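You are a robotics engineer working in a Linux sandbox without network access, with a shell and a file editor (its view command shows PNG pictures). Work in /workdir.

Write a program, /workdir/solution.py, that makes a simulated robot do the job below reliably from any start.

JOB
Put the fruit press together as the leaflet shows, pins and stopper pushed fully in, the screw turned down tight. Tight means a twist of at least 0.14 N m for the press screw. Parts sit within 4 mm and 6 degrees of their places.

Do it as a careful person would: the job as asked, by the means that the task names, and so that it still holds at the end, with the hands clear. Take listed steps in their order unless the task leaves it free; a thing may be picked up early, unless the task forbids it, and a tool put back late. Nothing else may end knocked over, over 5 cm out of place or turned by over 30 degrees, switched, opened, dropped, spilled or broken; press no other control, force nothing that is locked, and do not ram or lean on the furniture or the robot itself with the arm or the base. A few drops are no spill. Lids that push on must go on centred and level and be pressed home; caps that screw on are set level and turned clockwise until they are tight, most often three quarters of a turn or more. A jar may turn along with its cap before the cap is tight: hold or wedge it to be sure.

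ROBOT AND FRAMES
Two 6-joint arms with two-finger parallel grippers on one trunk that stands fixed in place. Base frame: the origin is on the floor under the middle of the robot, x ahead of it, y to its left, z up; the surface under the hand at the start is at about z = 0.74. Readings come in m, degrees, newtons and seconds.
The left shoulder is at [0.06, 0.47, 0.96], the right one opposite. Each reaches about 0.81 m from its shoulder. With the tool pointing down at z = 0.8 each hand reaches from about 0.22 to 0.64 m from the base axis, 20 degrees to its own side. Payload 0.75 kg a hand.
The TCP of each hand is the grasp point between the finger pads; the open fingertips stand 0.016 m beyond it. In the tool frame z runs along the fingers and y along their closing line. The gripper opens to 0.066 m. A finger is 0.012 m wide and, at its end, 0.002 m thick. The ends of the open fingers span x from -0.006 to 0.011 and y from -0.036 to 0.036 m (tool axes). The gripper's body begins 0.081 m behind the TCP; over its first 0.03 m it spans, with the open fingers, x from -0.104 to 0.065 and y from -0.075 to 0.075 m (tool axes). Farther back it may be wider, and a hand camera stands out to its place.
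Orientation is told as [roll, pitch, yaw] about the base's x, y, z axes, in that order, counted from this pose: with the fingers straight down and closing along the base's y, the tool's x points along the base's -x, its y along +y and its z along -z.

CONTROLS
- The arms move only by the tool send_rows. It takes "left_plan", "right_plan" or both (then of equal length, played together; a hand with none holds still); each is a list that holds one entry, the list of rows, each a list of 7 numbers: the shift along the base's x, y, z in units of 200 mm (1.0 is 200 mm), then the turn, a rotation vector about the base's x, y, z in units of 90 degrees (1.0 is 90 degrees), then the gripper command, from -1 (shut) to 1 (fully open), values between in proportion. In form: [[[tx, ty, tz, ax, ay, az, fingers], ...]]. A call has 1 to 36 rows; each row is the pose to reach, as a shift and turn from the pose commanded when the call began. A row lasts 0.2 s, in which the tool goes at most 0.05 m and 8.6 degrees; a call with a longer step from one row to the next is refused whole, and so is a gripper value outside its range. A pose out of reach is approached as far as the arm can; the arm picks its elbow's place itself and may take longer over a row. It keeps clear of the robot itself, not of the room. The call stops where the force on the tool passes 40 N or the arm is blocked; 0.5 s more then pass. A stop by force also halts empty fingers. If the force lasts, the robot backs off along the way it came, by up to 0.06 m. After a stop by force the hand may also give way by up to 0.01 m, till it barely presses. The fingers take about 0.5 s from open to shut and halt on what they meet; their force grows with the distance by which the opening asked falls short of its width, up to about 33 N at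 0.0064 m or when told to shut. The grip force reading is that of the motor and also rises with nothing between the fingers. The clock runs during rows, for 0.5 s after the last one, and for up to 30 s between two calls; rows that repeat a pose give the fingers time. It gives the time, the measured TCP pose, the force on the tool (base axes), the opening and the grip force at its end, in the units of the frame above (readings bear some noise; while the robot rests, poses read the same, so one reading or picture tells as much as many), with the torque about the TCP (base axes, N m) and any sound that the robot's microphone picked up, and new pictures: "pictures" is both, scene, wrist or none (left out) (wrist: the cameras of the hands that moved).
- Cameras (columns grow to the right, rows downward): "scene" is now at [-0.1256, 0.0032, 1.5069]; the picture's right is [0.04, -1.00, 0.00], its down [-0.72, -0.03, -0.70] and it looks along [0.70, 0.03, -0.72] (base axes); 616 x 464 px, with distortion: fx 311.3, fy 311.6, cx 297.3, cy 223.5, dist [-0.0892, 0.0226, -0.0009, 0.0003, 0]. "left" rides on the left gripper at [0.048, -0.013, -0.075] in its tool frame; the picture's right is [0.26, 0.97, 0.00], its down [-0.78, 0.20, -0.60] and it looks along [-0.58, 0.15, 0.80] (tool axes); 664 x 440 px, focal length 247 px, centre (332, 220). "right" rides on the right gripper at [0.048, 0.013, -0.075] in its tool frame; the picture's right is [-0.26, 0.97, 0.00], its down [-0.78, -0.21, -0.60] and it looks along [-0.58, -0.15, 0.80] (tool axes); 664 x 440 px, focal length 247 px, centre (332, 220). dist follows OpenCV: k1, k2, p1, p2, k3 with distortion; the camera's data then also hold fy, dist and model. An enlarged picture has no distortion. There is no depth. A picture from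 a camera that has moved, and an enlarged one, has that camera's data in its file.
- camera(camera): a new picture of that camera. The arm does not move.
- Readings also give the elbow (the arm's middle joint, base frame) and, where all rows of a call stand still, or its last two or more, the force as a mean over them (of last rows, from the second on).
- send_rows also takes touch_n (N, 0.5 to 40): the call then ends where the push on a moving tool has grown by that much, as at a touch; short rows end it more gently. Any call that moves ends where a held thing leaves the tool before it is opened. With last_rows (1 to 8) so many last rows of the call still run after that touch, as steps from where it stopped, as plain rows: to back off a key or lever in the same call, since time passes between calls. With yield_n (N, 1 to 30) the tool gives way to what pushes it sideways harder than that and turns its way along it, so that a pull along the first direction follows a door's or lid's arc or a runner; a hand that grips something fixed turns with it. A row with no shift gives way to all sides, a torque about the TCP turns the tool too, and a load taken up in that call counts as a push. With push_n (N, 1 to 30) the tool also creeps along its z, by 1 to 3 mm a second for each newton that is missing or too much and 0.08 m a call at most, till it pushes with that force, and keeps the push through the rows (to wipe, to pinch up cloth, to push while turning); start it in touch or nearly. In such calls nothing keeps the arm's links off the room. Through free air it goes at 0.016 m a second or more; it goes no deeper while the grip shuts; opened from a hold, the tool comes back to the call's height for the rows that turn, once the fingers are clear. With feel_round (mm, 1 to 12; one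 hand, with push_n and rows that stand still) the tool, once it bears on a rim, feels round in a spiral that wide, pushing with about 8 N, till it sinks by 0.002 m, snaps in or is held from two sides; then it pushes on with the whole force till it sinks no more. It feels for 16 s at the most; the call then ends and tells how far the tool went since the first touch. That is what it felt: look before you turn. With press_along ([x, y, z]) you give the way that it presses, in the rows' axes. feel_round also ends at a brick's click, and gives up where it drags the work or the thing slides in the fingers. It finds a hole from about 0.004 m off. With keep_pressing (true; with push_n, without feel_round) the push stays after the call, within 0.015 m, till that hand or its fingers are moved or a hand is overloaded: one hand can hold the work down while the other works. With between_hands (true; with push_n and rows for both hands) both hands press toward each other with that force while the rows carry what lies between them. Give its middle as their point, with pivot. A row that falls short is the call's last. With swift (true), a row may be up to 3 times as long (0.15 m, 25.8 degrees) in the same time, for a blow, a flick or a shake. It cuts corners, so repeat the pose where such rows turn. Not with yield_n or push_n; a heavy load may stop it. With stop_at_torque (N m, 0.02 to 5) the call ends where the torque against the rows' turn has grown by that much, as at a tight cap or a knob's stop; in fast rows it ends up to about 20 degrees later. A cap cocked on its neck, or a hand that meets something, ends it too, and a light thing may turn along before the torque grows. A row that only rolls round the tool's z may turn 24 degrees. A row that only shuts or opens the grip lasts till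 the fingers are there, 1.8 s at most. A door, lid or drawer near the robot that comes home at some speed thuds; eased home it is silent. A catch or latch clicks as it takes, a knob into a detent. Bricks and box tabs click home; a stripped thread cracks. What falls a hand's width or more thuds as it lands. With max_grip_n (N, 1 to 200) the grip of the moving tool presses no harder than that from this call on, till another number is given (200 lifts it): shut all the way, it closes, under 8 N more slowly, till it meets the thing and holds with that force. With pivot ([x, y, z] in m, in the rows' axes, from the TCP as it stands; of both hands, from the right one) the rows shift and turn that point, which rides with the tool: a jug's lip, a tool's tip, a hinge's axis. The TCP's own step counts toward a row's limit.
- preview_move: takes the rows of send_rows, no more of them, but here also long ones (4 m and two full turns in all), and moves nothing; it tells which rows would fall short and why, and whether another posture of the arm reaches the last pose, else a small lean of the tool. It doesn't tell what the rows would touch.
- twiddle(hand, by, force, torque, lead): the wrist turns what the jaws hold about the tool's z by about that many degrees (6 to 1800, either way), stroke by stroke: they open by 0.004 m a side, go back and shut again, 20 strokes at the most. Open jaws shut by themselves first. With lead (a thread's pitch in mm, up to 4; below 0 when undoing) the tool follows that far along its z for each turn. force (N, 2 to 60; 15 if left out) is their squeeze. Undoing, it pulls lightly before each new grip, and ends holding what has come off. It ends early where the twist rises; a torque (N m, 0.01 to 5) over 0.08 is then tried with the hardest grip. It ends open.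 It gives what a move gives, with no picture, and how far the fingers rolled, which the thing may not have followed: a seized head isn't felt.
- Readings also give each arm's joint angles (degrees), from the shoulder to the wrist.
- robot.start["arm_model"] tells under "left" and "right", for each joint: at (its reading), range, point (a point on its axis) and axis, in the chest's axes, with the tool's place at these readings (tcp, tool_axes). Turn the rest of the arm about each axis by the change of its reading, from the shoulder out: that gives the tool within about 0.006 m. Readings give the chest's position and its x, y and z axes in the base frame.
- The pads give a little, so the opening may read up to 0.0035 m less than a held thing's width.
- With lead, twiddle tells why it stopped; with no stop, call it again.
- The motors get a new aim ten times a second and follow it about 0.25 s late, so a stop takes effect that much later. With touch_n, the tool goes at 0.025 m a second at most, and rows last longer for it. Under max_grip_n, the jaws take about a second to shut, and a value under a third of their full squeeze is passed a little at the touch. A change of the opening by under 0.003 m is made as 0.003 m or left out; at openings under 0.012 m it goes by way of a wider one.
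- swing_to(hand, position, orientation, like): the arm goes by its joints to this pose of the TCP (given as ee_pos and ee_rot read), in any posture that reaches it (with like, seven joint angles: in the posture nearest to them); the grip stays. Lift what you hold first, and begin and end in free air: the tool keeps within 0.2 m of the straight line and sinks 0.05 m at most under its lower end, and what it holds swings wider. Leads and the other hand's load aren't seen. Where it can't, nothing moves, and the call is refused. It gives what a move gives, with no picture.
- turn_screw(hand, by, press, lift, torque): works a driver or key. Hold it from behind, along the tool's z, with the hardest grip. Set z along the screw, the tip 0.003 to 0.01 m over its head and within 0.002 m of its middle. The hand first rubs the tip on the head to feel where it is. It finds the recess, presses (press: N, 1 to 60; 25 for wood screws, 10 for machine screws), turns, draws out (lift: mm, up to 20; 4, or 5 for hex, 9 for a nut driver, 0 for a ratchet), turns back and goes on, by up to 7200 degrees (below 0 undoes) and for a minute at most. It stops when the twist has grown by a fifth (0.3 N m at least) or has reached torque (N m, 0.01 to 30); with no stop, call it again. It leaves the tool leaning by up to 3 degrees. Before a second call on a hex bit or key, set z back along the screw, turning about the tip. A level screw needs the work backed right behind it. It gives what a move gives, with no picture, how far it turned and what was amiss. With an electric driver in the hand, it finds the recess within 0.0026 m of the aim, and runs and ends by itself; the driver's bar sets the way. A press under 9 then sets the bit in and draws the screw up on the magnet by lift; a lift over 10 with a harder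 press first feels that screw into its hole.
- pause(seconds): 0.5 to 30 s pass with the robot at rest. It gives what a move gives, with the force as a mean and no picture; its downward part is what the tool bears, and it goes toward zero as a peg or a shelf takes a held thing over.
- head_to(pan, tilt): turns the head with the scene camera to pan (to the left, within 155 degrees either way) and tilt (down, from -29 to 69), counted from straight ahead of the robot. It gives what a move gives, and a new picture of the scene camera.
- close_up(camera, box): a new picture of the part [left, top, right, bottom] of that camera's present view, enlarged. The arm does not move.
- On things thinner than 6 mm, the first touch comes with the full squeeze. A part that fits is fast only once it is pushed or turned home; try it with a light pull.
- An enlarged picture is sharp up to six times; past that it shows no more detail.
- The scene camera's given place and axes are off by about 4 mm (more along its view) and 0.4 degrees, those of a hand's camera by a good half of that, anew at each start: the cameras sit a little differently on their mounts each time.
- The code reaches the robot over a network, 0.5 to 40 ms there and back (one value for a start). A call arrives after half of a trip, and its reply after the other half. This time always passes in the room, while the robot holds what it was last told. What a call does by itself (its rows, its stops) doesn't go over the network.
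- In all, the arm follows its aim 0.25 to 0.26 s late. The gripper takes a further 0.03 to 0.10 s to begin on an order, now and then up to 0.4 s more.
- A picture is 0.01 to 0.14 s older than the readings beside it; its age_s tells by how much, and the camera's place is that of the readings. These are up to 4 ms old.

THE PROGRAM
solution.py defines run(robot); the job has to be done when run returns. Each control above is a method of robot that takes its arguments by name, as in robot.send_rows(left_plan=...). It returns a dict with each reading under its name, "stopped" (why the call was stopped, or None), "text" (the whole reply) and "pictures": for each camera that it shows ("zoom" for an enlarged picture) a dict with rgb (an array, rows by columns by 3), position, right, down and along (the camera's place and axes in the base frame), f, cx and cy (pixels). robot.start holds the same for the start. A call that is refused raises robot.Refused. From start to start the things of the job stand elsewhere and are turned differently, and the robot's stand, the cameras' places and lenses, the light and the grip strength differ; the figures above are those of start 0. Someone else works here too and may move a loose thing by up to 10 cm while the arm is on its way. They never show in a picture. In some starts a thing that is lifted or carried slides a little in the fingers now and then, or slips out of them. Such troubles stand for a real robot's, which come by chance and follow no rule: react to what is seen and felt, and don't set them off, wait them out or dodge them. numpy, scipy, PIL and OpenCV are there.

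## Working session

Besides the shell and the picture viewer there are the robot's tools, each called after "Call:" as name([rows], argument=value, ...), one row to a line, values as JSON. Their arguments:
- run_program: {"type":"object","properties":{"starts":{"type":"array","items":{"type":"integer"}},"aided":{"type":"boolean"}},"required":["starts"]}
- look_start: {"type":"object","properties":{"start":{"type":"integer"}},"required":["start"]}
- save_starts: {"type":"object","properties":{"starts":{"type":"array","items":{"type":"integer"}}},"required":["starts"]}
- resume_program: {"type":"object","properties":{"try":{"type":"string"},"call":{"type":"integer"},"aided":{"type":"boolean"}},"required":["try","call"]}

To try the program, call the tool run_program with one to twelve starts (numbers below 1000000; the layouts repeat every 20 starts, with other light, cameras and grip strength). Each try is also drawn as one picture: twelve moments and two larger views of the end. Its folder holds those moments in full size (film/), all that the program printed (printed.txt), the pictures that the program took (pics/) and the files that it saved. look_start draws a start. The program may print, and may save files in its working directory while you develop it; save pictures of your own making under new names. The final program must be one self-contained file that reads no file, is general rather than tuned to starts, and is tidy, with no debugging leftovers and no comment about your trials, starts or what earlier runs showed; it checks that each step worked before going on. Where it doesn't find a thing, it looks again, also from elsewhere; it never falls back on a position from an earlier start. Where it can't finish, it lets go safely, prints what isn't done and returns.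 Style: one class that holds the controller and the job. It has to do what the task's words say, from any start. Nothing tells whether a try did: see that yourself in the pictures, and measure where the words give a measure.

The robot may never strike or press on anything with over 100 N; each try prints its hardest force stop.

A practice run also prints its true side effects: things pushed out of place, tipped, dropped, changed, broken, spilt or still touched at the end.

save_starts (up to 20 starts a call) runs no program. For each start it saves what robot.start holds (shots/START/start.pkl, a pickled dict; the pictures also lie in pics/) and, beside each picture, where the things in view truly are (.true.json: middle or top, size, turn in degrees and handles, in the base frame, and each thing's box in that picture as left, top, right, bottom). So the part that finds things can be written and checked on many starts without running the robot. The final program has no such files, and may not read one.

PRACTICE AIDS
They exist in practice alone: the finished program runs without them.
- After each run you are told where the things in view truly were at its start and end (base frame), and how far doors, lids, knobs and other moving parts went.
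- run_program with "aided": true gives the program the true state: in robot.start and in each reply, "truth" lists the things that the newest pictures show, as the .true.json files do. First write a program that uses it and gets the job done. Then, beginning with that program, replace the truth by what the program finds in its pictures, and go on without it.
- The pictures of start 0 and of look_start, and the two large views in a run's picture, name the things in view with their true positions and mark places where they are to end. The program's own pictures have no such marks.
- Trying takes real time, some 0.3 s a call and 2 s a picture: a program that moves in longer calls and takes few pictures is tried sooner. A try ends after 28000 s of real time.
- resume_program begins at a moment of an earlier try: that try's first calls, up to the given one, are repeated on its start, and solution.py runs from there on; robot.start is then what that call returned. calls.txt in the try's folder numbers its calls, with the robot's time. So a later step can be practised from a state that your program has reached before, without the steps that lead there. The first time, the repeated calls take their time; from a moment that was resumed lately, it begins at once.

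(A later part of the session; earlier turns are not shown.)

```bash
cd /workdir; cat src/c_search.py src/e_survey.py
```

```text
    def looseness(self, name):
        """The twists by which a thing that nothing holds may be off its known pose."""
        sizes = LOOSENESS.get(kind_of(name), (1.2, (1.5, 1.5, 0)))
        if name in self.strayed:
            sizes = 2.5, max(3, 0.3 / np.ptp(self.shape[name].skin, axis=0).max())
        return spread(*sizes if kind_of(name) in GRASPS else ((1, 1, 0), (0, 0, 0.5)), self.pose[name][:3, :3])

    def match(self, views, name, leeway=0):
        """How well a body meets the views where it is known to be, give or take so many millimetres."""
        pose = self.pose[name]
        result = self.fit(views, {name: spread(leeway + 0.01, leeway / 3 + 0.01)}, self.visible(name), hunt=leeway > 0)
        self.put(name, pose)
        return result

    def review(self, views, name, guesses, enough=0.8):
        """Fit a thing from each of these poses, keep the best fit and return it."""
        found = []
        for pose in guesses:
            self.put(name, pose)
            result = self.fit(views, {name: self.looseness(name)}, self.visible(name))
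            found.append((result.evidence - 2 * bool(found), result, self.pose[name]))
            if result.overall > enough and result.met > 40:
                break
        _, result, pose = max(found, key=lambda match: match[0])
        self.put(name, pose)
        return result

    def render(self, view, names):
        """For each pixel of a view, which of these bodies it shows (-1 for none) and how far away that is."""
        eye, coarse = self.pose[view.eye], view.size // 3
        where = np.stack(np.meshgrid(*map(np.arange, coarse)), axis=-1).reshape(-1, 2)
        slopes = ((where + 0.5) * view.size / coarse - 0.5 - view.centre) / view.f
        far = carry(eye, 2 * np.c_[slopes, np.ones(len(where))])
        ray, solid, share = crossings(far, eye[:3, 3], *self.solids(names))
        bodies = np.repeat(np.arange(len(names)), [len(self.shape[name].sizes) for name in names])
        order, maps = np.argsort(share), np.full((len(where), 2), (-1, 2), np.float32)
        maps[ray[order]] = np.c_[bodies[solid], 2 * (1 - share)][order]
        maps = cv2.resize(maps.reshape(*coarse[::-1], 2), view.size.tolist(), interpolation=cv2.INTER_NEAREST_EXACT)
        return maps[..., 0], maps[..., 1]

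    def unexplained(self, view, name):
        """The view without the edges of other things, with the depth that they leave free and the colours' worth.

        A colour speaks for the thing where no other thing accounts for it, and its lack speaks against it.
        """
        screens = [body for body in self.screens(view) if body not in self.family(name)]
        owner, depth = self.render(view, screens)
        if view.camera in SIDE:
            depth = depth * ~self.finger_mask(view)
        known = (cv2.morphologyEx(owner, cv2.MORPH_GRADIENT, np.ones((4, 4))) > 0).astype(np.uint8)
        seen = self.samples(view, self.others(name))
        ends = np.stack([seen.where - 0.6 * seen.steps, seen.where + 0.6 * seen.steps], axis=1)
        cv2.polylines(known, list(ends.round().astype(np.int32)), False, 1, 3)
        light = view.image.sum(axis=2)
        usual = {colour: np.zeros_like(light) for colour in view.colours}
        for index in np.unique(owner[owner >= 0]).astype(int):
            usual[self.shape[screens[index]].tint][owner == index] = np.percentile(light[owner == index], 70)
        worth = {colour: np.where(mask, light > 1.25 * cv2.dilate(usual[colour], np.ones((7, 7))), -1.5)
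                 for colour, mask in view.colours.items()}
        worth['brass'][view.colours['warm'] & ~view.colours['brass']] = -0.5
        gates = {colour: gate & (known == 0) for colour, gate in view.gates.items()}
        return Record(**vars(view) | {'maps': {}, 'known': known > 0, 'gates': gates, 'depth': depth, 'worth': worth})

    def props(self, name):
        """The solids that a thing can rest on or against. The leaflet and the trunk are known only roughly."""
        return self.solids([thing for thing in self.others(name) if thing not in ('leaflet', 'trunk')])

    def relief(self, name, corner, size):
        """How high the other things rise over the table, in square cells that begin at a corner."""
        cells = np.stack(np.meshgrid(*[np.arange(0, side, CELL) for side in size], [0], indexing='ij'), axis=-1)
        heights = np.zeros(cells.shape[:2])
        for frame, sizes in zip(*self.props(name)):
            inside = distances(cells.reshape(-1, 3) + [*corner, frame[2, 3]], frame[None], sizes[None]) < -MM
            top = frame[2, 3] + abs(frame[2, :3]) @ sizes[:3] - TABLE
            heights = np.maximum(heights, top * inside.reshape(heights.shape))
        return heights

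    def search(self, name, views, middle, reach, stances, tries, highest=MM):
        """Look for a thing that rests in one of these stances on whatever lies within reach of the middle.

        Returns the best matches, each as its merit and its pose. The model is left as it was.
        """
        known, family = self.pose[name], self.visible(name)
        self.put(name, at())
        views, border = [self.unexplained(view, name) for view in views], np.add(reach, (0.16, 0.16))
        heights = self.relief(name, middle[:2] - border, 2 * border)
        step = np.clip(3 * np.linalg.norm(self.pose[views[0].eye][:3, 3] - middle) / views[0].f, 0.003, 0.005)
        ticks = [np.arange(-half, half + 1e-6, step) for half in np.broadcast_to(reach, 2)]
        grid = np.stack(np.meshgrid(*ticks, [0]), axis=-1).reshape(-1, 3)
        leads = []
        for stance in stances:
            self.put(name, shifted(stance, middle))
            feet = self.random.permutation(self.bounds(name) - middle)[:50]
            under = np.clip((feet[:, :2] + grid[:, None, :2] + border) / CELL + 0.5, 0, np.subtract(heights.shape, 1))
            rise = np.maximum(heights[tuple(under.astype(int).T)].T - feet[:, 2], 0).max(axis=1)
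            shifts = (grid + rise[:, None] * UP)[rise < highest]
            for count, kept in ((6, 900), (40, 300)):
                colour = self.colour_worth(views, family, shifts, count)[0]
                best = np.argsort(-colour)[:kept if colour.any() else None]
                shifts, colour = shifts[best], colour[best]
            if len(shifts):
                score = colour + 4 * np.mean([self.edge_worth(view, family, shifts) for view in views], axis=0)
                leads += [(score[k] - 2 * shifts[k, 2], shifted(self.pose[name], shifts[k]))
                          for k in np.argsort(-score)[:100]]
        leads.sort(key=lambda lead: -lead[0])
        tried, found, around = [], [], self.props(name)
        for _, pose in leads:
            if len(tried) < tries and all(max(np.divide(gap(pose, other), (12, 25))) > 1 for other in tried):
                tried.append(pose)
                self.put(name, pose)
                doubt = spread((3, 3, 0), (0, 0, 6 * (len(stances) > 1))) if pose[2, 2] > 0.999 else spread(3, 7)
                merit = self.merit(views, name, [self.fit(views, {name: doubt}, family)])
                merit *= np.clip(1.6 + self.room(self.bounds(name), around) / 0.005, 0, 1)
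                found.append((merit, self.pose[name]))
        self.put(name, known)
        return sorted(found, key=lambda match: -match[0])

    def merit(self, views, name, results):
        """How well a thing, fitted with these results, accounts for the edges and colours of the views."""
        met, shown = np.sum([(result.met, result.shown) for result in results], axis=0)
        worth, share = self.colour_worth(views, self.visible(name), np.zeros((1, 3)), 40)[:, 0]
        return met / max(shown + 3, 40) * (np.clip(0.6 + 0.6 * worth / share, 0, 1) if share else 1)

    def in_sight(self, view, points):
        """Where points lie in a view, and whether nothing else hides them."""
        where, depth = self.project(view, points)
        framed = ((where > 0) & (where < view.size)).all(axis=-1)
        return where, framed & (depth < pixels(view.depth, where) + 0.005)

    def colour_worth(self, views, names, shifts, count):
        """For each shift of these bodies, the mean worth of the colours within them, and the share in sight."""
        sums = []
        for tint in {self.shape[name].tint for name in names} - {'any'}:
            core = np.concatenate([carry(self.pose[name], self.shape[name].core) for name in names
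                                   if self.shape[name].tint == tint])
            core = core[np.unique(np.linspace(0, len(core) - 1, count).astype(int))] + shifts[:, None]
            for view in views:
                where, shown = self.in_sight(view, core)
                sums.append([(shown * pixels(view.worth[tint], where)).mean(axis=1), shown.mean(axis=1)])
        return np.mean(sums, axis=0) if sums else np.zeros((2, len(shifts)))

    def edge_worth(self, view, names, shifts):
        """For each shift of these bodies, the share of their edges that lie on edges of the view, less chance."""
        eye = self.pose[view.eye][:3, 3] - np.median(shifts, axis=0)
        worth = []
        for name in names:
            points, steps = self.outline(name, eye)
            chosen = self.random.permutation(np.flatnonzero(~hidden(points, eye, *self.solids(names))))
            chosen = chosen[:max(20, 90 // len(names))]
            where, shown = self.in_sight(view, points[chosen] + shifts[:, None])
            along = self.project(view, points[chosen] + steps[chosen] + shifts[:, None])[0] - where
            gaps = self.edge_gaps(view, self.shape[name].colour, where, along[..., ::-1] * (1, -1))
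            worth.append(shown * (1 / (1 + (gaps / 2.5) ** 2) - 0.15))
        return np.concatenate(worth, axis=1).sum(axis=1) / (1 + sum(part.shape[1] for part in worth))

    # ------------------------------------------------------------ finding things

    def bounds(self, *names):
        return np.concatenate([carry(self.pose[name], self.shape[name].skin) for name in names])

    def grounded(self, name, pose):
        """The pose of a thing that has sunk from this one down to the table."""
        return shifted(pose, (TABLE - carry(pose, self.shape[name].skin)[:, 2].min()) * UP)

    def aim_head(self, pan, tilt):
        picture = self.note(self.robot.head_to(pan=pan, tilt=tilt))['pictures']['scene']
        left, _, right = np.linalg.svd(np.array([picture['right'], picture['down'], picture['along']]).T)
        self.add('scene camera', None, pose_of(picture['position'], left @ right))

    def look_about(self, middle):
        """A view of the table round a point from the scene camera."""
        return self.look('scene', middle + np.array([(x, y, z) for x, z in ((-0.27, 0), (0.2, 0.16))
                                                     for y in (-0.26, 0.26)]))

    def watch(self, name, points=None):
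        """Close views of a thing, or of these points, from the scene camera and from the hands that are parked."""
        points = self.bounds(name) if points is None else points
        views = [self.look('scene', points)]
        for hand, arm in self.arms.items():
            if not self.is_parked(hand):
                continue
            if arm.post is not None:
                self.put(hand, arm.post)
            elif self.fit([self.look(hand)], {hand: 1.5 * self.hand_spread(hand)}, self.others(name)).overall < 0.45:
                continue
            views.append(self.look(hand, points))
            self.fit(views[-1:], {hand: spread(0.3, 0.08)}, self.others(name))
            arm.post = self.pose[hand]
        return views

    def look_down(self, middle):
        """A view round a point from the camera of a hand, with as little as can be in the way."""
        obstacles, options = self.solids(self.things()), []
        targets = middle + 0.015 * np.array([(1, 0, 1), (-1, 0, 1), (0, 1, 1), (0, -1, 1)])
        for hand in SIDE:
            hull, mount = self.hull(hand, OPEN), inverse(self.pose[hand]) @ self.pose[f'{hand} camera']
            distance = np.linalg.norm(middle - SHOULDER[hand])
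            options.append(Record(cost=99 + distance, hand=hand, pose=self.park_pose(hand)))
            for swing, back, (height, tilt) in product((0, 40, -40), (0, 0.05, 0.1, 0.15, 0.25),
                                                       ((0.2, 45), (0.2, 65), (0.28, 45), (0.36, 55))):
                heading = bearing(middle - SHOULDER[hand]) + swing
                pose = pose_of(middle + turn('z', heading) @ (-back, 0, height), tool_axes(heading, tilt, 180))
                cost = self.strain(hand, pose, hull, obstacles) + 8 * np.hypot(back, height) + abs(swing) / 200
                if cost < np.inf:
                    cost += 5 * hidden(targets, (pose @ mount)[:3, 3], *obstacles).mean()
                options.append(Record(cost=cost, hand=hand, pose=pose))
        best = cheapest(options)
        self.park(OTHER[best.hand])
        self.arms[best.hand].grip = OPEN
        self.travel(best.hand, best.pose)
        view = self.look(best.hand)
        self.locate_hand(best.hand, [view])
        return view

    def survey(self, attempt):
        """Find all things on the table with the scene camera, turned a little differently at each attempt."""
        self.aim_head(2 + 7 * wrapped(attempt, 3), 42 + attempt % 4)
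        roots = ('base', 'rack', 'stand', 'block', 'cradle', 'plunger', 'cap', 'wide hoop', 'narrow hoop')
        for name in roots:
            self.add(name, SHAPES[name], at())
        for name, (holder, pose) in HOLDERS.items():
            self.add(name, SHAPES[kind_of(name)], pose, holder)
        self.add('leaflet', SHAPES['leaflet'], at(), 'rack')
        views = [self.look_about(middle) for middle in BANDS]
        for name in roots:
            stances = [at()] if name in GRASPS else FACING
            matches = [match for view, middle in zip(views, BANDS)
                       for match in self.search(name, [view], middle, (0.22, 0.19), stances, 4)]
            merit, pose = max(matches, key=lambda match: match[0], default=(0, shifted(at(), BANDS[1])))
            self.say('survey', name, merit, pose[:3, 3])
            if merit < 0.2 and name not in GRASPS:
                raise RuntimeError(f'the {name} is not seen')
            if merit < 0.2:
                self.lost.add(name)
                self.strayed.add(name)
            self.put(name, pose)
        views = [self.look('scene', self.bounds(*self.visible(name))) for name in roots]
        for _ in range(2):
            free = {name: spread((3, 3, 0), (0, 0, 2)) for name in roots}
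            self.fit(views, {'scene camera': spread(4, 0.4), **free}, hunt=False)

    def calibrate(self, hand):
        """Find how the hand's camera sits from its fingers, and the arm's error from views of the base."""
        camera, fingers = f'{hand} camera', [f'{hand} finger {finger}' for finger in (1, -1)]
        base = self.pose['base'][:3, 3]
        heading = bearing(base - SHOULDER[hand])
        for k, (swing, tilt, roll) in enumerate(((0, 45, 0), (35, 50, 0), (-30, 30, 180), (10, 60, 0))):
            axes = tool_axes(heading + SIDE[hand] * swing, tilt, roll)
            place = base + 0.3 * UP - (0.1, 0.1, 0.16, 0.1)[k] * unit([*(base - SHOULDER[hand])[:2], 0])
            self.travel(hand, pose_of(place, axes))
            if k < 3:
                self.set_fingers(hand, (OPEN, 0.036, OPEN)[k])
            view = self.look(hand)
            if k < 3:
                mount = spread((1.5, 1.5, 3) if k == 0 else (0.7, 0.7, 1.5), 0.1, self.pose[camera][:3, :3])
                self.fit([view], {camera: mount}, fingers)
            self.fit([view], {hand: self.hand_spread(hand)})
            self.locate_hand(hand, [view])

    def comb(self, name, middle, reach, stances, closely):
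        """The best matches for a lost thing round a point, from the cameras at rest and, if closely, a hand above."""
        self.put(name, at())
        self.clear_view()
        views = [self.look_down(middle + self.random.uniform(-0.05, 0.05, 3) * (1, 1, 0))] if closely else []
        half = reach + np.ptp(self.shape[name].skin, axis=0).max() / 2
        views += self.watch(name, middle + half * np.array(list(product((-1, 1), (-1, 1), (0, 0.4)))))
        return self.search(name, views, middle, reach, stances, 12, 0.15)[:3]

    def leads(self, name, known):
        """Poses at which a lost thing may be: tipped, or fallen straight down, or round about, or anywhere."""
        guesses = [known] + [shifted(self.grounded(name, known), rise * UP) for rise in np.arange(0, 0.13, 0.006)]
        guesses += [known @ at(yaw=yaw) @ at(pitch=tip) @ at(yaw=-yaw) for yaw in (0, 90, 180, 270) for tip in (9, 18)]
        views = self.watch(name, np.concatenate([carry(pose, self.shape[name].skin) for pose in guesses]))
        if self.review([self.unexplained(view, name) for view in views], name, guesses, 1).overall > 0.45:
            yield self.pose[name]
        near = np.r_[np.clip(known[:2, 3], (0.3, -0.6), (0.7, 0.6)), TABLE]
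        steady, propped = STEADY.get(kind_of(name), FACING), PROPPED.get(kind_of(name), [])
        for middles, reach, stances, closely in (([near], 0.19, steady, False), ([near], 0.19, propped, False),
                                                 (AREAS, 0.19, steady, False), (BANDS, 0.19, propped, False),
                                                 ([near], 0.12, steady + propped, True), (AREAS, 0.19, steady, True)):
            matches = [match for middle in middles for match in self.comb(name, middle, reach, stances, closely)]
            for merit, pose in sorted(matches, key=lambda match: -match[0])[:3]:
                self.say('match', name, merit, pose[:3, 3], pose[:3, 2])
                if merit > 0.35:
                    yield pose

    def recognise(self, name, pose):
        """Look closely at a pose from several sides. Returns the thing's merit there, less if one view denies it."""
        points = carry(pose, self.shape[name].skin)
        self.clear_view()
        self.put(name, at())
        views = [self.look('scene', points)]
        views += [self.look(self.look_down(points.mean(axis=0)).camera, points), *self.watch(name, points)[1:]]
        views = [self.unexplained(view, name) for view in views]
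        self.review(views, name, twins(kind_of(name), pose), 1)
        each = [self.match([view], name, 1) for view in views]
        self.say('recognise', name, self.merit(views, name, each), *['%.2f/%d' % (one.overall, one.shown) for one in each], self.pose[name][:3, 3], self.pose[name][:3, 2])
        return self.merit(views, name, each) * min([1] + [0.5 + 1.4 * one.overall for one in each if one.shown > 25])

    def find(self, name):
        """Find a thing that is not where it was. The more leads there have been, the likelier is the best of them."""
        known, checked = self.pose[name], []
        self.clear_view()
        self.parent[name] = None
        self.strayed.add(name)
        try:
            for count, lead in enumerate(self.leads(name, known)):
                if all(max(np.divide(gap(lead, other.lead), (5, 10))) > 1 for other in checked):
                    checked.append(Record(cost=-self.recognise(name, lead), lead=lead, pose=self.pose[name]))
                if -cheapest(checked).cost > max(0.5 - 0.015 * count, 0.36):
                    known = cheapest(checked).pose
                    return
            raise RuntimeError(f'the {name} is not found')
        finally:
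            self.put(name, known)

    def take_stock(self):
        """See that every thing is where it is known to be, and find those that are not."""
        self.clear_view()
        overview = [self.look_about(middle) for middle in BANDS]
        glance = self.fit(overview, {'scene camera': spread(0.1, 0.01)}, hunt=False)
        self.say('glance', *['%s %.2f/%d' % (n, glance.share[n], glance.amount[n]) for n in glance.share if glance.share[n] < 0.6])
        for name in sorted(self.things(), key=lambda name: name in self.lost):
            if name in self.lost & self.strayed:
                self.find(name)
            elif name in self.lost or glance.share[name] < 0.5 and glance.amount[name] > 10:
                self.clear_view()
                views = self.watch(name)
                result = self.review(views, name, postures(kind_of(name), self.pose[name]))
                self.say('stock', name, result.overall, result.shown)
                if result.overall < 0.5 and (result.shown > 30 or name in self.lost):
                    self.lost.add(name)
                    self.find(name)
            self.lost.discard(name)
        gone = [name for name, place in self.done.items() if max(self.shortfall(name, place)[:2]) > 10]
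        if gone:
            self.done = {name: place for name, place in self.done.items() if name not in gone}
            raise RuntimeError(f'the {gone[0]} has left its place')
```

```bash
cd /workdir; cat src/b_vision.py; cat off.py st.py; cat tmp/t8.py; cat tmp/sol_near.py
```

```text
class PressBuilder:
    """Sees the parts, moves the arms and builds the press."""

    def __init__(self, robot):
        self.robot = robot
        self.random = np.random.default_rng(1)
        self.pose, self.shape, self.parent = {}, {}, {}
        self.arms, self.done, self.tried = {}, {}, Counter()
        self.lost, self.strayed, self.shaken = set(), set(), set()
        self.ready = self.tight = False
        for hand, side in SIDE.items():
            self.arms[hand] = Record(joints=None, read=None, aim=None, adrift=False, post=None,
                                     width=OPEN, grip=OPEN, holds=None, held_width=0.0, way_back=UP,
                                     error=np.zeros(30), doubt=np.eye(30), trim=np.zeros(6))
            along, right = unit([-0.5767, 0.1528 * side, 0.8025]), unit([0.256 * side, 0.9667, 0])
            down = unit(np.cross(along, right))
            mount = pose_of([0.0476, -0.0128 * side, -0.0746], np.array([np.cross(down, along), down, along]).T)
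            self.add(hand, hand_shape(side), np.eye(4))
            self.add(hand + ' camera', None, mount, hand)
            self.add(hand + ' grip', None, np.eye(4), hand)
            for finger in (1, -1):
                self.add(f'{hand} finger {finger}', finger_shape(finger), np.eye(4), hand)
            for link in ('upper arm', 'forearm'):
                self.add(f'{hand} {link}', SHAPES[link], np.eye(4))
        self.add('trunk', SHAPES['trunk'], np.eye(4))
        self.note(robot.start)

    # ------------------------------------------------------------ the model of the room

    def add(self, name, form, pose, parent=None):
        self.pose[name], self.parent[name] = pose, parent
        if form is not None:
            self.shape[name] = form

    def family(self, name):
        """A body and all that rides on it."""
        riders = [self.family(child) for child, parent in self.parent.items() if parent == name]
        return sum(riders, [name])

    def put(self, name, pose):
        change = pose @ inverse(self.pose[name])
        for member in self.family(name)[1:]:
            self.pose[member] = change @ self.pose[member]
        self.pose[name] = pose

    def things(self):
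        """The bodies that are not part of the robot."""
        return [name for name in self.shape if name.split()[0] not in SIDE]

    def others(self, name):
        """The things that do not belong to this one."""
        return [thing for thing in self.things() if thing not in self.family(name)]

    def visible(self, name):
        """Those of a body's family that have edges to see."""
        return [member for member in self.family(name) if member in self.shape and len(self.shape[member].points)]

    def solids(self, names):
        frames = [self.pose[name] @ self.shape[name].frames for name in names]
        sizes = [self.shape[name].sizes for name in names]
        return np.concatenate(frames + [np.zeros((0, 4, 4))]), np.concatenate(sizes + [np.zeros((0, 5))])

    def outline(self, name, eye):
        """Points on the edges of a body as seen from the eye, and the step along the edge at each."""
        form, pose = self.shape[name], self.pose[name]
        points, steps = [carry(pose, form.points)], [form.steps @ pose[:3, :3].T]
        for own, (radius, low, high) in form.barrels:
            axes = pose @ own
            x, y, _ = carry(inverse(axes), eye[None])[0]
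            count = int(np.clip((high - low) / 0.004, 2, 12))
            heights = low + (high - low) * (np.arange(count) + 0.5) / count
            for sign in (1, -1):
                angle = np.arctan2(y, x) + sign * np.arccos(min(1, radius / (np.hypot(x, y) + 1e-9)))
                points.append(carry(axes, np.outer(heights, UP) + radius * np.array([np.cos(angle), np.sin(angle), 0])))
                steps.append(np.tile(axes[:3, 2] * (high - low) / count, (count, 1)))
        return np.concatenate(points), np.concatenate(steps)

    # ------------------------------------------------------------ seeing

    def view_of(self, camera, picture):
        rgb = np.ascontiguousarray(picture['rgb'])
        view = Record(camera=camera, eye=camera + ' camera', f=picture['f'], rgb=rgb, maps={}, known=None,
                      centre=np.array([picture['cx'], picture['cy']]), size=np.array(rgb.shape[1::-1]),
                      image=cv2.GaussianBlur(rgb.astype(np.float32), (0, 0), 0.7), colours=colour_masks(rgb))
        view.gates = {colour: cv2.dilate(mask.astype(np.uint8), np.ones((7, 7))) > 0
                      for colour, mask in view.colours.items()}
        return view

    def look(self, camera, points=None, margin=0.012):
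        """A picture from a camera, enlarged to the given points as far as that stays sharp."""
        if points is None:
            return self.view_of(camera, self.robot.camera(camera=camera)['pictures'][camera])
        lens = self.robot.start['pictures'][camera]
        size = np.array(lens['rgb'].shape[1::-1])
        local = carry(inverse(self.pose[camera + ' camera']), np.asarray(points))
        depth = np.maximum(local[:, 2:], 0.03)
        slopes = local[:, :2] / depth
        squares = (slopes ** 2).sum(axis=1)[:, None]
        bend = lens['dist'][:2] if lens.get('dist') is not None else (0, 0)
        where = lens['f'] * slopes * (1 + bend[0] * squares + bend[1] * squares ** 2) + (lens['cx'], lens['cy'])
        border = lens['f'] * margin / depth
        low, high = np.clip([(where - border).min(axis=0), (where + border).max(axis=0)], 0, size)
        half = size * np.clip(((high - low) / size).max(), 1 / 6, 0.99) / 2
        middle = np.clip((low + high) / 2, half, size - half)
        reply = self.robot.close_up(camera=camera, box=np.r_[middle - half, middle + half].tolist())
        return self.view_of(camera, reply['pictures']['zoom'])

    def project(self, view, points):
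        """Where points lie in a view, and how far ahead of the camera."""
        eye = self.pose[view.eye]
        local = (points - eye[:3, 3]) @ eye[:3, :3]
        return view.centre + view.f * local[..., :2] / np.maximum(local[..., 2:], 0.005), local[..., 2]

    def finger_mask(self, view):
        """The part of a hand camera's picture that its own fingers cover."""
        mask = np.zeros(view.size[::-1], np.uint8)
        blade = np.array([(8.5, -0.5, 16), (-1.5, -0.5, 16), (9.5, 3.5, 16), (-25, 6, -50), (22, 5, -43),
                          (21, 27, -43), (-25, 27, -50)])
        knuckle = np.array([(x, y, z) for x, z in ((21, -42), (27, -46), (30, -54), (-26, -52), (-26, -81))
                            for y in (5, 41)])
        for finger in (1, -1):
            for piece in (blade, knuckle):
                corners = carry(self.pose[f'{view.camera} finger {finger}'], piece * (1, finger, 1) * MM)
                hull = cv2.convexHull(self.project(view, corners)[0].astype(np.int32))
                cv2.fillConvexPoly(mask, hull, 1)
        return cv2.dilate(mask, np.ones((7, 7))) > 0

    def screens(self, view):
        """The bodies that can hide others in a view. The leaflet is known only roughly."""
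        return [name for name in self.shape if name != 'leaflet' and not name.startswith(view.camera)]

    def samples(self, view, names):
        """The points on the edges of these bodies that a view should show, and how they move in it."""
        eye = self.pose[view.eye]
        outlines = [self.outline(name, eye[:3, 3]) for name in names]
        points, steps = (np.concatenate(column) for column in zip(*outlines))
        owner = np.repeat(np.arange(len(names)), [len(outline[0]) for outline in outlines])
        where, depth = self.project(view, points)
        along = self.project(view, points + steps)[0] - self.project(view, points - steps)[0]
        length = np.linalg.norm(along, axis=1) / 2
        keep = (depth > 0.015) & (length > 0.3) & ((where > 3) & (where < view.size - 4)).all(axis=1)
        if view.camera in SIDE and not names[0].startswith(view.camera):
            keep &= ~pixels(self.finger_mask(view), where)
        if view.known is not None:
            keep &= ~pixels(view.known, where)
        keep[keep] = ~hidden(points[keep], eye[:3, 3], *self.solids(self.screens(view)))
        where, depth = where[keep], depth[keep]
        slopes = (where - view.centre) / view.f
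        motion = (eye[:3, :2].T - slopes[..., None] * eye[:3, 2]) * (view.f / depth)[:, None, None]
        return Record(view=view, names=names, points=points[keep], owner=owner[keep], where=where, motion=motion,
                      steps=along[keep] / 2, normals=along[keep, ::-1] * (0.5, -0.5) / length[keep, None],
                      weights=np.minimum(length[keep] / 4, 1),
                      level=abs(steps[keep, 2]) < 0.5 * np.linalg.norm(steps[keep], axis=1),
                      colours=np.array([self.shape[name].colour for name in names])[owner[keep]])

    def sensitivity(self, seen, free):
        """How the samples move in their picture with each of the free twists."""
        columns = []
        for name, twists in free.items():
            family = self.family(name)
            sign = np.isin(seen.names, family)[seen.owner] - float(seen.view.eye in family)
            lever = (seen.points - self.pose[name][:3, 3])[:, None]
            moves = np.concatenate([seen.motion, np.cross(lever, seen.motion)], axis=2)
            columns.append(sign[:, None, None] * moves @ twists)
        return np.concatenate(columns, axis=2)

    def edge_gaps(self, view, colour, where, normals):
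        """How far it is from these pixels to the next edge of like direction."""
        if colour not in view.maps:
            view.maps[colour] = edge_distances(view.rgb, view.gates[colour])
        direction = np.round(np.arctan2(normals[..., 1], normals[..., 0]) * 8 / np.pi).astype(int) % 8
        spot = np.clip(where + 0.5, 0, view.size - 1).astype(int)
        return view.maps[colour][direction, spot[..., 1], spot[..., 0]]

    def nudge(self, free, amounts):
        for name, twists in free.items():
            self.put(name, twisted(self.pose[name], twists @ amounts[:twists.shape[1]]))
            amounts = amounts[twists.shape[1]:]

    def hunt(self, views, free, names):
        """The amounts of the free twists that bring most edges onto edges, searched at random from coarse to fine."""
        groups = []
        for view in views:
            seen = self.samples(view, names)
            moves = self.sensitivity(seen, free)
            useful = seen.weights * (abs(moves).max(axis=(1, 2)) > 0.05)
            chosen = self.random.random(len(useful)) < useful * 260 / max(useful.sum(), 260)
            for colour in set(seen.colours[chosen]):
                part = chosen & (seen.colours == colour)
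                groups.append((view, colour, seen.where[part], seen.normals[part], moves[part].astype(np.float32)))
        size = sum(twists.shape[1] for twists in free.values())
        if not groups:
            return np.zeros(size)
        across = np.concatenate([np.einsum('ni,nik->nk', group[3], group[4]) for group in groups])
        metric = across.T @ across / len(across)
        blur = np.clip(np.sqrt(np.trace(metric)) / 3, 1.5, 9)
        trials = self.random.normal(0, 1.3, (3000, size))
        trials[0] = 0
        for _ in range(6):
            score = -1.5 * (trials ** 2).sum(axis=1)
            for view, colour, where, normals, moves in groups:
                moved = where + (trials.astype(np.float32) @ moves.reshape(-1, size).T).reshape(len(trials), -1, 2)
                score += (1 / (1 + (self.edge_gaps(view, colour, moved, normals) / blur) ** 2)).sum(axis=1)
            best = trials[np.argsort(-score)[:40]]
            noise = np.linalg.cholesky(np.linalg.inv(2 * np.eye(size) + metric / (0.6 * blur) ** 2))
            trials = np.r_[best, np.repeat(best, 20, axis=0) + self.random.normal(size=(800, size)) @ noise.T]
            blur = max(0.6 * blur, 1.2)
        return best[0]

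    def fit(self, views, free, names=None, hunt=True):
        """Move the free bodies, within their spreads, until the edges of the named ones lie on those in the views.

        Returns for each named body how many of its edge points were in view and what share of them was met.
        """
        names = names or self.things()
        amounts = np.zeros(sum(twists.shape[1] for twists in free.values()))
        if hunt:
            amounts = self.hunt(views, free, names)
            self.nudge(free, amounts)
        for radius in (4, 3, 2, 2):
            rows, misses, weights, owners, shown, level = [], [], [], [], [], []
            for view in views:
                seen = self.samples(view, names)
                miss, strength = np.zeros((2, len(seen.where)))
                for colour in set(seen.colours):
                    part = seen.colours == colour
                    miss[part], strength[part] = nearest_edges(view.image, view.gates[colour], seen.where[part],
                                                               seen.normals[part], radius)
                rows.append(np.einsum('ni,nik->nk', seen.normals, self.sensitivity(seen, free)))
                misses.append(miss)
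                weights.append(seen.weights * np.minimum(strength / 12, 1))
                owners.append(seen.owner)
                shown.append(seen.weights)
                level.append(seen.level)
            rows, misses, weights, owners, shown = map(np.concatenate, (rows, misses, weights, owners, shown))
            step = np.zeros_like(amounts)
            for scale in np.geomspace(radius / 2, radius / 5, 6):
                trust = weights / (1 + ((misses - rows @ step) / scale) ** 2)
                normal = rows.T @ (rows * trust[:, None]) + np.eye(len(step))
                step = np.linalg.solve(normal, rows.T @ (trust * misses) - amounts)
            self.nudge(free, step)
            amounts = amounts + step
        met = shown * (weights > 0) * (abs(misses - rows @ step) < 0.8)
        result = Record(amount={}, share={}, doubt={})
        for index, name in enumerate(names):
            result.amount[name] = shown[owners == index].sum()
            result.share[name] = met[owners == index].sum() / (result.amount[name] + 3)
        result.met, result.overall = met.sum(), met.sum() / (shown.sum() + 3)
        result.shown, result.evidence = shown.sum(), met.sum() - 0.4 * shown.sum()
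        result.level_evidence = (met - 0.4 * shown) @ np.concatenate(level)
        covariance = np.linalg.inv(normal)
        for name, twists in free.items():
            count = twists.shape[1]
            result.doubt[name] = twists @ covariance[:count, :count] @ twists.T
            covariance = covariance[count:, count:]
        return result

"""offline reconstruction of self-contained runs (no logs): b=world(run, done); views(b, run, ns)"""
from harness import *
from dv import *
import functools,json,glob
@functools.lru_cache(None)
def picmap(run):
    calls=[l.split() for l in open(f'/workdir/runs/{run}/calls.txt')]
    ns=[int(c[0]) for c in calls if c[3] in('camera','close_up','head_to')]
    fs=sorted([f for f in glob.glob(f'/workdir/runs/{run}/pics/*.png') if int(os.path.basename(f).split('_')[0])>0],key=lambda f:int(os.path.basename(f).split('_')[0]))
    return dict(zip(ns,fs))
def pic(run,n):
    f=picmap(run)[n]; d=json.load(open(f[:-3]+'json')); d['rgb']=np.array(Image.open(f).convert('RGB')); return d
class Fake:
    Refused=Exception
    def __init__(s,run): s.run=run; s.n=4; s.start=pickle.load(open('/workdir/shots/0/start.pkl','rb'))
    def head_to(s,**k): s.n+=1; return {**s.start,'pictures':{'scene':pic(s.run,s.n)}}
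    def close_up(s,**k): s.n+=1; return {'pictures':{'zoom':pic(s.run,s.n)}}
def parked(b,hand):
    arm=b.arms[hand]; arm.joints=solve_arm(hand,b.park_pose(hand)); f=links(hand,arm.joints); arm.width=OPEN; arm.post=None
    b.put(hand,b.park_pose(hand)); b.pose[f'{hand} upper arm'],b.pose[f'{hand} forearm']=f.upper,f.fore
def world(run,done=()):
    b=Dev(Fake(run)); b.draw=False; b.say=lambda *a:None; f=f'/workdir/tmp/w_{run}.pkl'
    if os.path.exists(f):
        b.pose,b.parent=pickle.load(open(f,'rb'))
        for n in b.pose:
            if kind_of(n) in SHAPES: b.shape[n]=SHAPES[kind_of(n)]
    else:
        note=b.note; b.note=lambda r:r
        for h in SIDE: parked(b,h)
        b.survey(0); pickle.dump((b.pose,b.parent),open(f,'wb'))
    for h in SIDE: parked(b,h)
    for n in done:
        if n=='staves':
            for k,s in enumerate(b.slots()): b.parent[f'stave {k}']=None; b.put(f'stave {k}',s.pose)
        else: b.parent[n]=None; b.put(n,b.places()[n].pose)
    return b
def cam_pose(d):
    l,_,r=np.linalg.svd(np.array([d['right'],d['down'],d['along']]).T); return pose_of(d['position'],l@r)
def views(b,run,ns,name,widths={}):
    """ns: call numbers, with a hand's full picture before its close-up where there is one"""
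    out=[]; known=b.pose[name]; b.put(name,at())
    for n in ns:
        d=pic(run,abs(n)); p=d['position']
        if p[2]>1.4: cam='scene'
        else:
            ee=cam_pose(d); cam=min(SIDE,key=lambda h:np.linalg.norm((ee@inverse(inverse(b.pose[h])@b.pose[h+' camera']))[:3,3]-SHOULDER[h])) if not isinstance(widths.get(n),str) else widths[n]
        v=b.view_of(cam,d); v.n=n
        if cam in SIDE:
            arm=b.arms[cam]
            if 'zoom' not in picmap(run)[n] or arm.post is None:
                tool=cam_pose(d)@inverse(b.pose[cam+' camera'])@b.pose[cam]; b.put(cam,tool); j=solve_arm(cam,tool)
                if j is not None: arm.joints=j; f=links(cam,j); b.pose[f'{cam} upper arm'],b.pose[f'{cam} forearm']=f.upper,f.fore
                arm.post=None; start=b.pose[cam]; best=None
                for k in range(4):
                    b.put(cam,start); b.fit([v],{cam:b.hand_spread(cam)},b.others(name)); r=b.fit([v],{cam:spread(4,1)},b.others(name))
                    if best is None or r.evidence>best[0]: best=(r.evidence,b.pose[cam],r.overall)
                b.put(cam,best[1]); arm.post=b.pose[cam]; print('   hand',cam,n,'%.2f'%best[2])
            else: b.fit([v],{cam:spread(.3,.08)},b.others(name))
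        if 'zoom' in picmap(run)[n]: out.append(v)
    b.put(name,known); return out
"""offline: load a marked state"""
import sys; sys.path.insert(0,'/workdir')
from harness import *
class R: start=None; Refused=Exception
def load(run,n):
    b=resume(R(),run,n); b.draw=False; return b
def show(b,names=None):
    for n in names or b.things():
        p=b.pose[n]; print(n,(p[:3,3]*1e3).round(1),'yaw %.1f'%bearing(p[:3,0]),'z',p[:3,2].round(3))
from off import *
run='055_start125'
b=world(run,['staves']); b.say=print
b.shape['trunk']=SHAPES['trunk']; name='wide hoop'; b.strayed.add(name)
s=b.view_of('scene',pic(run,414))
r=b.search(name,[s],AREAS[4],.19,STEADY[name],12,.15)[:3]
for m,p in r: print(round(m,2),p[:3,3].round(3),p[:3,2].round(2))
b.put(name,r[0][1]); print('take',cheapest(b.ways_to_take(name)).cost,'plan',b.plan(name,b.places()[name]).cost)
print(b.pose['base'][:3,3]); sheet([overlay(b,s)],1)
import sys; sys.path.insert(0,'/workdir')
import harness
from harness import *
harness.LIMIT=420
def run(robot):
    out=sys.stdout; sys.stdout=open('out.txt','w',buffering=1)
    b=fresh(robot); rng=np.random.default_rng(int(time.time()*1e3)%10**6)
    def carry_to(name,pose):
        spot=seat(pose,0,0,2); plan=b.plan(name,spot); b.say('TO',name,pose[:3,3],pose[:3,2],plan.cost)
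        b.take(name,plan); b.leave(plan.hand,spot)
    def retry(f):
        for k in range(3):
            try:
                if k: b.prepare(k)
                return f()
            except (RuntimeError,ValueError,robot.Refused) as m: print('Mishap:',m)
    try:
        b.prepare(0)
        retry(lambda:b.bring('yoke',b.places()['yoke']))
        st=[s for s in STEADY['pin'] if abs(s[2,2])<.5]
        for _ in range(20):
            pose=at(rng.uniform(212,235),rng.uniform(-60,40),TABLE/MM)@st[rng.integers(len(st))]
            if b.plan('pin 1',seat(pose,0,0,2)).cost<15: break
        retry(lambda:carry_to('pin 1',pose))
        b.put('pin 1',at(340,0,TABLE/MM)@st[0]); b.lost.add('pin 1'); b.mark('hidden')
        retry(lambda:(b.take_stock(),b.bring('pin 1',b.places()['pin 1'])))
        home=b.pose['wide hoop']
        retry(lambda:carry_to('wide hoop',at(260,rng.uniform(0,100),TABLE/MM)))
        b.put('wide hoop',at(560,60,TABLE/MM)); b.lost.add('wide hoop'); b.mark('hidden')
        retry(lambda:(b.take_stock(),carry_to('wide hoop',home)))
        b.clear_view()
    except Exception: traceback.print_exc(limit=-3,file=sys.stdout); b.mark('fail')
    finish(b); sys.stdout=out
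```

```bash
cd /workdir; for s in 119 122 125; do echo == $s; grep -n -E "match|recognise|MARK|not found|no grasp|stock" runs/056_start$s/out.txt | cut -c1-200 | head -50; done; grep -n -E "^(BANDS|AREAS|STEADY|PROPPED)" -A6 src/a_geometry.py | head -60
```

```text
== 119
11:== MARK ready 44 t 100.4 cpu 46
30:== MARK yoke 81 t 156.9 cpu 56
38:== MARK hidden 101 t 225.5 cpu 92
40:113 match pin 1 0.572 [0.22 0.04 0.75] [-0.45  0.89 -0.06]
41:120 recognise pin 1 0.749 0.25/1 0.74/59 0.00/0 [0.22 0.04 0.75] [-0.5   0.87  0.  ]
61:== MARK pin 1 164 t 320.4 cpu 120
70:== MARK hidden 182 t 356.5 cpu 126
72:194 match wide hoop 0.376 [0.74 0.21 0.82] [0. 0. 1.]
73:200 recognise wide hoop 0.227 0.27/41 0.17/246 0.28/185 [0.74 0.21 0.82] [-0.01 -0.02  1.  ]
74:200 match wide hoop 0.354 [0.69 0.18 0.83] [0. 0. 1.]
75:208 recognise wide hoop 0.214 0.22/172 0.15/230 0.29/151 [0.69 0.18 0.83] [ 0.03 -0.01  1.  ]
76:208 match wide hoop 0.351 [0.67 0.22 0.85] [0. 0. 1.]
77:217 recognise wide hoop 0.232 0.29/187 0.16/218 0.27/117 [0.68 0.22 0.84] [-0.04 -0.01  1.  ]
78:223 match wide hoop 0.623 [0.7  0.09 0.79] [0.57 0.01 0.82]
79:230 recognise wide hoop 0.417 0.82/171 0.09/232 0.45/113 [0.71 0.09 0.79] [0.63 0.   0.77]
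80:230 match wide hoop 0.622 [0.71 0.01 0.79] [ 0.59 -0.    0.81]
81:238 recognise wide hoop 0.591 0.77/102 0.75/189 0.25/151 [0.71 0.01 0.79] [0.65 0.   0.76]
83:Mishap: no grasp serves for the wide hoop
85:246 stock wide hoop 0.407 505.851
86:255 recognise wide hoop 0.577 0.76/105 0.74/200 0.21/152 [0.71 0.01 0.79] [0.65 0.   0.76]
87:260 match wide hoop 0.321 [0.84 0.07 0.74] [0. 0. 1.]
88:260 match wide hoop 0.321 [0.84 0.1  0.74] [0. 0. 1.]
89:260 match wide hoop 0.317 [0.85 0.09 0.74] [0. 0. 1.]
90:263 match wide hoop 0.649 [0.71 0.09 0.78] [0.59 0.01 0.81]
91:270 recognise wide hoop 0.355 0.68/169 0.07/236 0.45/119 [0.71 0.09 0.79] [0.63 0.   0.77]
92:270 match wide hoop 0.595 [0.7  0.08 0.79] [0.58 0.01 0.81]
93:279 recognise wide hoop 0.389 0.80/182 0.07/238 0.39/122 [0.71 0.09 0.79] [0.63 0.   0.77]
94:279 match wide hoop 0.488 [0.88 0.06 0.79] [0.48 0.06 0.88]
95:289 recognise wide hoop 0.575 0.27/175 0.66/216 0.65/217 0.64/215 [0.88 0.06 0.79] [0.48 0.   0.88]
96:== MARK ready 289 t 580.8 cpu 264
98:295 stock wide hoop 0.542 608.372
100:Mishap: no grasp serves for the wide hoop
102:301 stock wide hoop 0.535 607.283
103:== MARK ready 301 t 580.8 cpu 266
105:307 stock wide hoop 0.543 607.267
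107:Mishap: no grasp serves for the wide hoop
== 122
11:49 stock pin 1 0.82 158.286
12:== MARK ready 49 t 98.0 cpu 47
31:== MARK yoke 85 t 153.7 cpu 56
40:== MARK hidden 108 t 214.8 cpu 77
42:120 match pin 1 0.511 [ 0.26 -0.03  0.75] [0.69 0.73 0.02]
43:127 recognise pin 1 0.275 0.30/57 0.24/59 0.00/0 [ 0.26 -0.03  0.75] [0.74 0.67 0.01]
44:127 match pin 1 0.507 [ 0.25 -0.03  0.75] [0.26 0.96 0.02]
45:136 recognise pin 1 0.674 0.68/54 0.64/60 0.00/0 [ 0.23 -0.07  0.75] [-0.25 -0.97  0.05]
59:180 match pin 1 0.701 [0.41 0.05 0.75] [-0.23  0.97  0.02]
60:186 recognise pin 1 0.727 0.53/45 0.73/57 0.81/59 [0.41 0.05 0.75] [-0.23  0.97  0.  ]
61:== MARK ready 186 t 386.4 cpu 159
89:== MARK pin 1 261 t 533.1 cpu 206
97:== MARK hidden 280 t 573.1 cpu 211
99:292 match wide hoop 0.403 [0.74 0.16 0.78] [0. 0. 1.]
100:299 recognise wide hoop 0.261 0.31/176 0.13/235 0.36/200 [0.75 0.16 0.78] [-0.   -0.01  1.  ]
101:299 match wide hoop 0.401 [0.74 0.19 0.78] [0. 0. 1.]
102:307 recognise wide hoop 0.282 0.20/12 0.20/229 0.38/187 [0.73 0.19 0.79] [-0.05  0.03  1.  ]
103:307 match wide hoop 0.397 [0.75 0.19 0.78] [0. 0. 1.]
104:315 recognise wide hoop 0.298 0.35/170 0.19/245 0.38/205 [0.75 0.19 0.78] [-0.    0.02  1.  ]
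105:321 match wide hoop 0.513 [0.67 0.01 0.81] [ 0.59 -0.    0.8 ]
106:328 recognise wide hoop 0.244 0.32/147 0.11/232 0.36/152 [0.67 0.01 0.81] [ 0.59 -0.05  0.81]
107:328 match wide hoop 0.483 [0.71 0.01 0.78] [0.64 0.   0.77]
108:337 recognise wide hoop 0.331 0.80/135 0.11/232 0.23/146 [0.71 0.01 0.79] [ 0.63 -0.    0.77]
109:337 match wide hoop 0.466 [0.69 0.01 0.8 ] [0.59 0.01 0.81]
110:345 recognise wide hoop 0.551 0.83/82 0.64/180 0.26/145 [0.69 0.01 0.8 ] [ 0.65 -0.    0.76]
112:Mishap: no grasp serves for the wide hoop
114:353 stock wide hoop 0.326 414.29
115:362 recognise wide hoop 0.563 0.76/94 0.67/177 0.28/145 [0.7  0.01 0.8 ] [ 0.65 -0.    0.76]
116:== MARK ready 362 t 734.1 cpu 288
118:370 stock wide hoop 0.281 430.763
119:379 recognise wide hoop 0.555 0.84/91 0.65/170 0.24/148 [0.7  0.01 0.8 ] [ 0.65 -0.    0.76]
120:384 match wide hoop 0.389 [0.83 0.15 0.74] [0. 0. 1.]
121:391 recognise wide hoop 0.264 0.30/155 0.25/250 0.24/186 [0.83 0.15 0.74] [-0.08  0.04  1.  ]
122:391 match wide hoop 0.389 [0.82 0.17 0.74] [0. 0. 1.]
123:400 recognise wide hoop 0.26 0.37/168 0.25/249 0.16/161 [0.82 0.17 0.74] [ 0.   -0.07  1.  ]
124:400 match wide hoop 0.382 [0.86 0.14 0.74] [0. 0. 1.]
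125:409 recognise wide hoop 0.211 0.34/123 0.15/250 0.20/240 [0.86 0.15 0.74] [0.   0.03 1.  ]
127:Mishap: no grasp serves for the wide hoop
129:418 stock wide hoop 0.416 498.052
130:424 match wide hoop 0.411 [0.76 0.17 0.77] [0. 0. 1.]
131:431 recognise wide hoop 0.313 0.36/175 0.21/240 0.38/198 [0.76 0.17 0.77] [-0.01 -0.02  1.  ]
132:431 match wide hoop 0.41 [0.73 0.19 0.78] [0. 0. 1.]
133:439 recognise wide hoop 0.262 0.22/15 0.23/237 0.30/194 [0.73 0.19 0.78] [ 0.02 -0.    1.  ]
134:439 match wide hoop 0.381 [0.8  0.17 0.74] [0. 0. 1.]
135:447 recognise wide hoop 0.284 0.33/170 0.28/244 0.23/179 [0.8  0.18 0.74] [-0.04 -0.06  1.  ]
136:453 match wide hoop 0.595 [0.81 0.2  0.78] [ 0.52 -0.02  0.85]
137:460 recognise wide hoop 0.292 0.27/112 0.23/242 0.38/160 [0.81 0.2  0.78] [ 0.55 -0.02  0.84]
138:460 match wide hoop 0.49 [0.72 0.03 0.78] [0.59 0.02 0.81]
139:468 recognise wide hoop 0.47 0.73/48 0.61/201 0.19/158 [0.72 0.03 0.78] [ 0.65 -0.    0.76]
140:468 match wide hoop 0.488 [0.81 0.18 0.78] [0.58 0.01 0.81]
== 125
12:== MARK ready 44 t 97.3 cpu 46
32:== MARK yoke 81 t 151.2 cpu 56
40:== MARK hidden 100 t 198.1 cpu 71
42:112 match pin 1 0.469 [0.22 0.   0.75] [-0.19 -0.98 -0.09]
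43:119 recognise pin 1 0.325 0.40/31 0.26/57 0.00/0 [0.23 0.05 0.75] [0.19 0.98 0.1 ]
44:119 match pin 1 0.409 [0.23 0.   0.75] [ 0.25 -0.97  0.04]
45:128 recognise pin 1 0.244 0.49/32 0.17/60 0.00/0 [0.22 0.05 0.75] [-0.27  0.96 -0.07]
46:128 match pin 1 0.33 [0.25 0.04 0.75] [ 0.84  0.55 -0.  ]
47:134 match pin 1 0.495 [0.23 0.01 0.77] [-0.05 -0.67  0.74]
48:141 recognise pin 1 0.199 0.36/30 0.17/50 0.00/0 [0.23 0.01 0.77] [-0.05 -0.65  0.76]
49:141 match pin 1 0.43 [0.23 0.03 0.75] [ 0.59  0.37 -0.72]
50:150 recognise pin 1 0.254 0.39/11 0.24/48 0.00/0 [0.21 0.02 0.78] [-0.61 -0.29  0.74]
51:150 match pin 1 0.411 [0.22 0.01 0.75] [-0.44 -0.86 -0.25]
52:159 recognise pin 1 0.681 0.37/8 0.71/61 0.00/0 [0.22 0.01 0.75] [-0.5  -0.86 -0.03]
71:== MARK pin 1 199 t 382.4 cpu 118
79:== MARK hidden 219 t 423.7 cpu 124
81:231 match wide hoop 0.345 [0.7  0.19 0.83] [0. 0. 1.]
82:231 match wide hoop 0.329 [0.73 0.24 0.83] [0. 0. 1.]
83:231 match wide hoop 0.326 [0.73 0.21 0.81] [0. 0. 1.]
84:234 match wide hoop 0.546 [ 0.71 -0.02  0.78] [ 0.59 -0.    0.81]
85:241 recognise wide hoop 0.319 0.35/153 0.05/230 0.68/152 [ 0.71 -0.02  0.78] [ 0.6 -0.   0.8]
86:241 match wide hoop 0.518 [0.71 0.01 0.78] [ 0.59 -0.01  0.81]
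87:250 recognise wide hoop 0.598 0.91/93 0.72/207 0.25/167 [0.71 0.01 0.78] [ 0.65 -0.    0.76]
89:Mishap: no grasp serves for the wide hoop
91:258 stock wide hoop 0.351 530.02
92:267 recognise wide hoop 0.613 0.74/128 0.71/210 0.34/149 [0.71 0.01 0.79] [ 0.64 -0.    0.77]
93:== MARK ready 267 t 518.5 cpu 191
95:275 stock wide hoop 0.388 529.631
96:284 recognise wide hoop 0.637 0.85/107 0.72/208 0.35/154 [0.71 0.01 0.79] [ 0.64 -0.    0.77]
98:Mishap: no grasp serves for the wide hoop
100:== MARK ready 288 t 551.4 cpu 199
103:Mishap: no grasp serves for the wide hoop
21:BANDS = [np.array([0.52, y, TABLE]) for y in (-0.34, 0.03, 0.4)]
22:AREAS = BANDS + [np.array([0.26, y, TABLE]) for y in (-0.34, 0.03, 0.4)]
23-
24-
25-# ---------------------------------------------------------------- poses
26-
27-def turn(axis, degrees):
28-    """The rotation matrix about the axis 'x', 'y' or 'z'."""
--
461:STEADY = {'stave': stances('stave', (90,), (0, 180)), 'plunger': stances('plunger', (0, 107)),
462-          'cap': stances('cap', (0, 180, 90)), 'yoke': stances('yoke', (87,), (90, -90)),
463-          'screw': stances('screw', (94,), (0, 180)),
464-          'pin': stances('pin', (90,)), 'stopper': stances('stopper', (90,)),
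465-          'wide hoop': stances('wide hoop', (0,)), 'narrow hoop': stances('narrow hoop', (0,))}
466:PROPPED = {'stave': stances('stave', (10, 40, 70, 110, 140, 170), (0, 180))
467-           + stances('stave', (65, 90, 115), (90, -90)),
468-           'plunger': stances('plunger', (20, 45, 70, 90, 125)), 'cap': stances('cap', (30, 60, 120, 150)),
469-           'yoke': stances('yoke', (15, 40, 65, 110), (90, 60, 120)),
470-           'screw': stances('screw', (20, 45, 70, 94, 120), (0, 45, 90, 135)),
471-           'pin': stances('pin', (0, 45, 70, 110, 135)), 'stopper': stances('stopper', (0, 45, 70, 110, 135)),
472-           'wide hoop': stances('wide hoop', (15, 35, 60, 90)), 'narrow hoop': stances('narrow hoop', (15, 35, 60, 90))}
```

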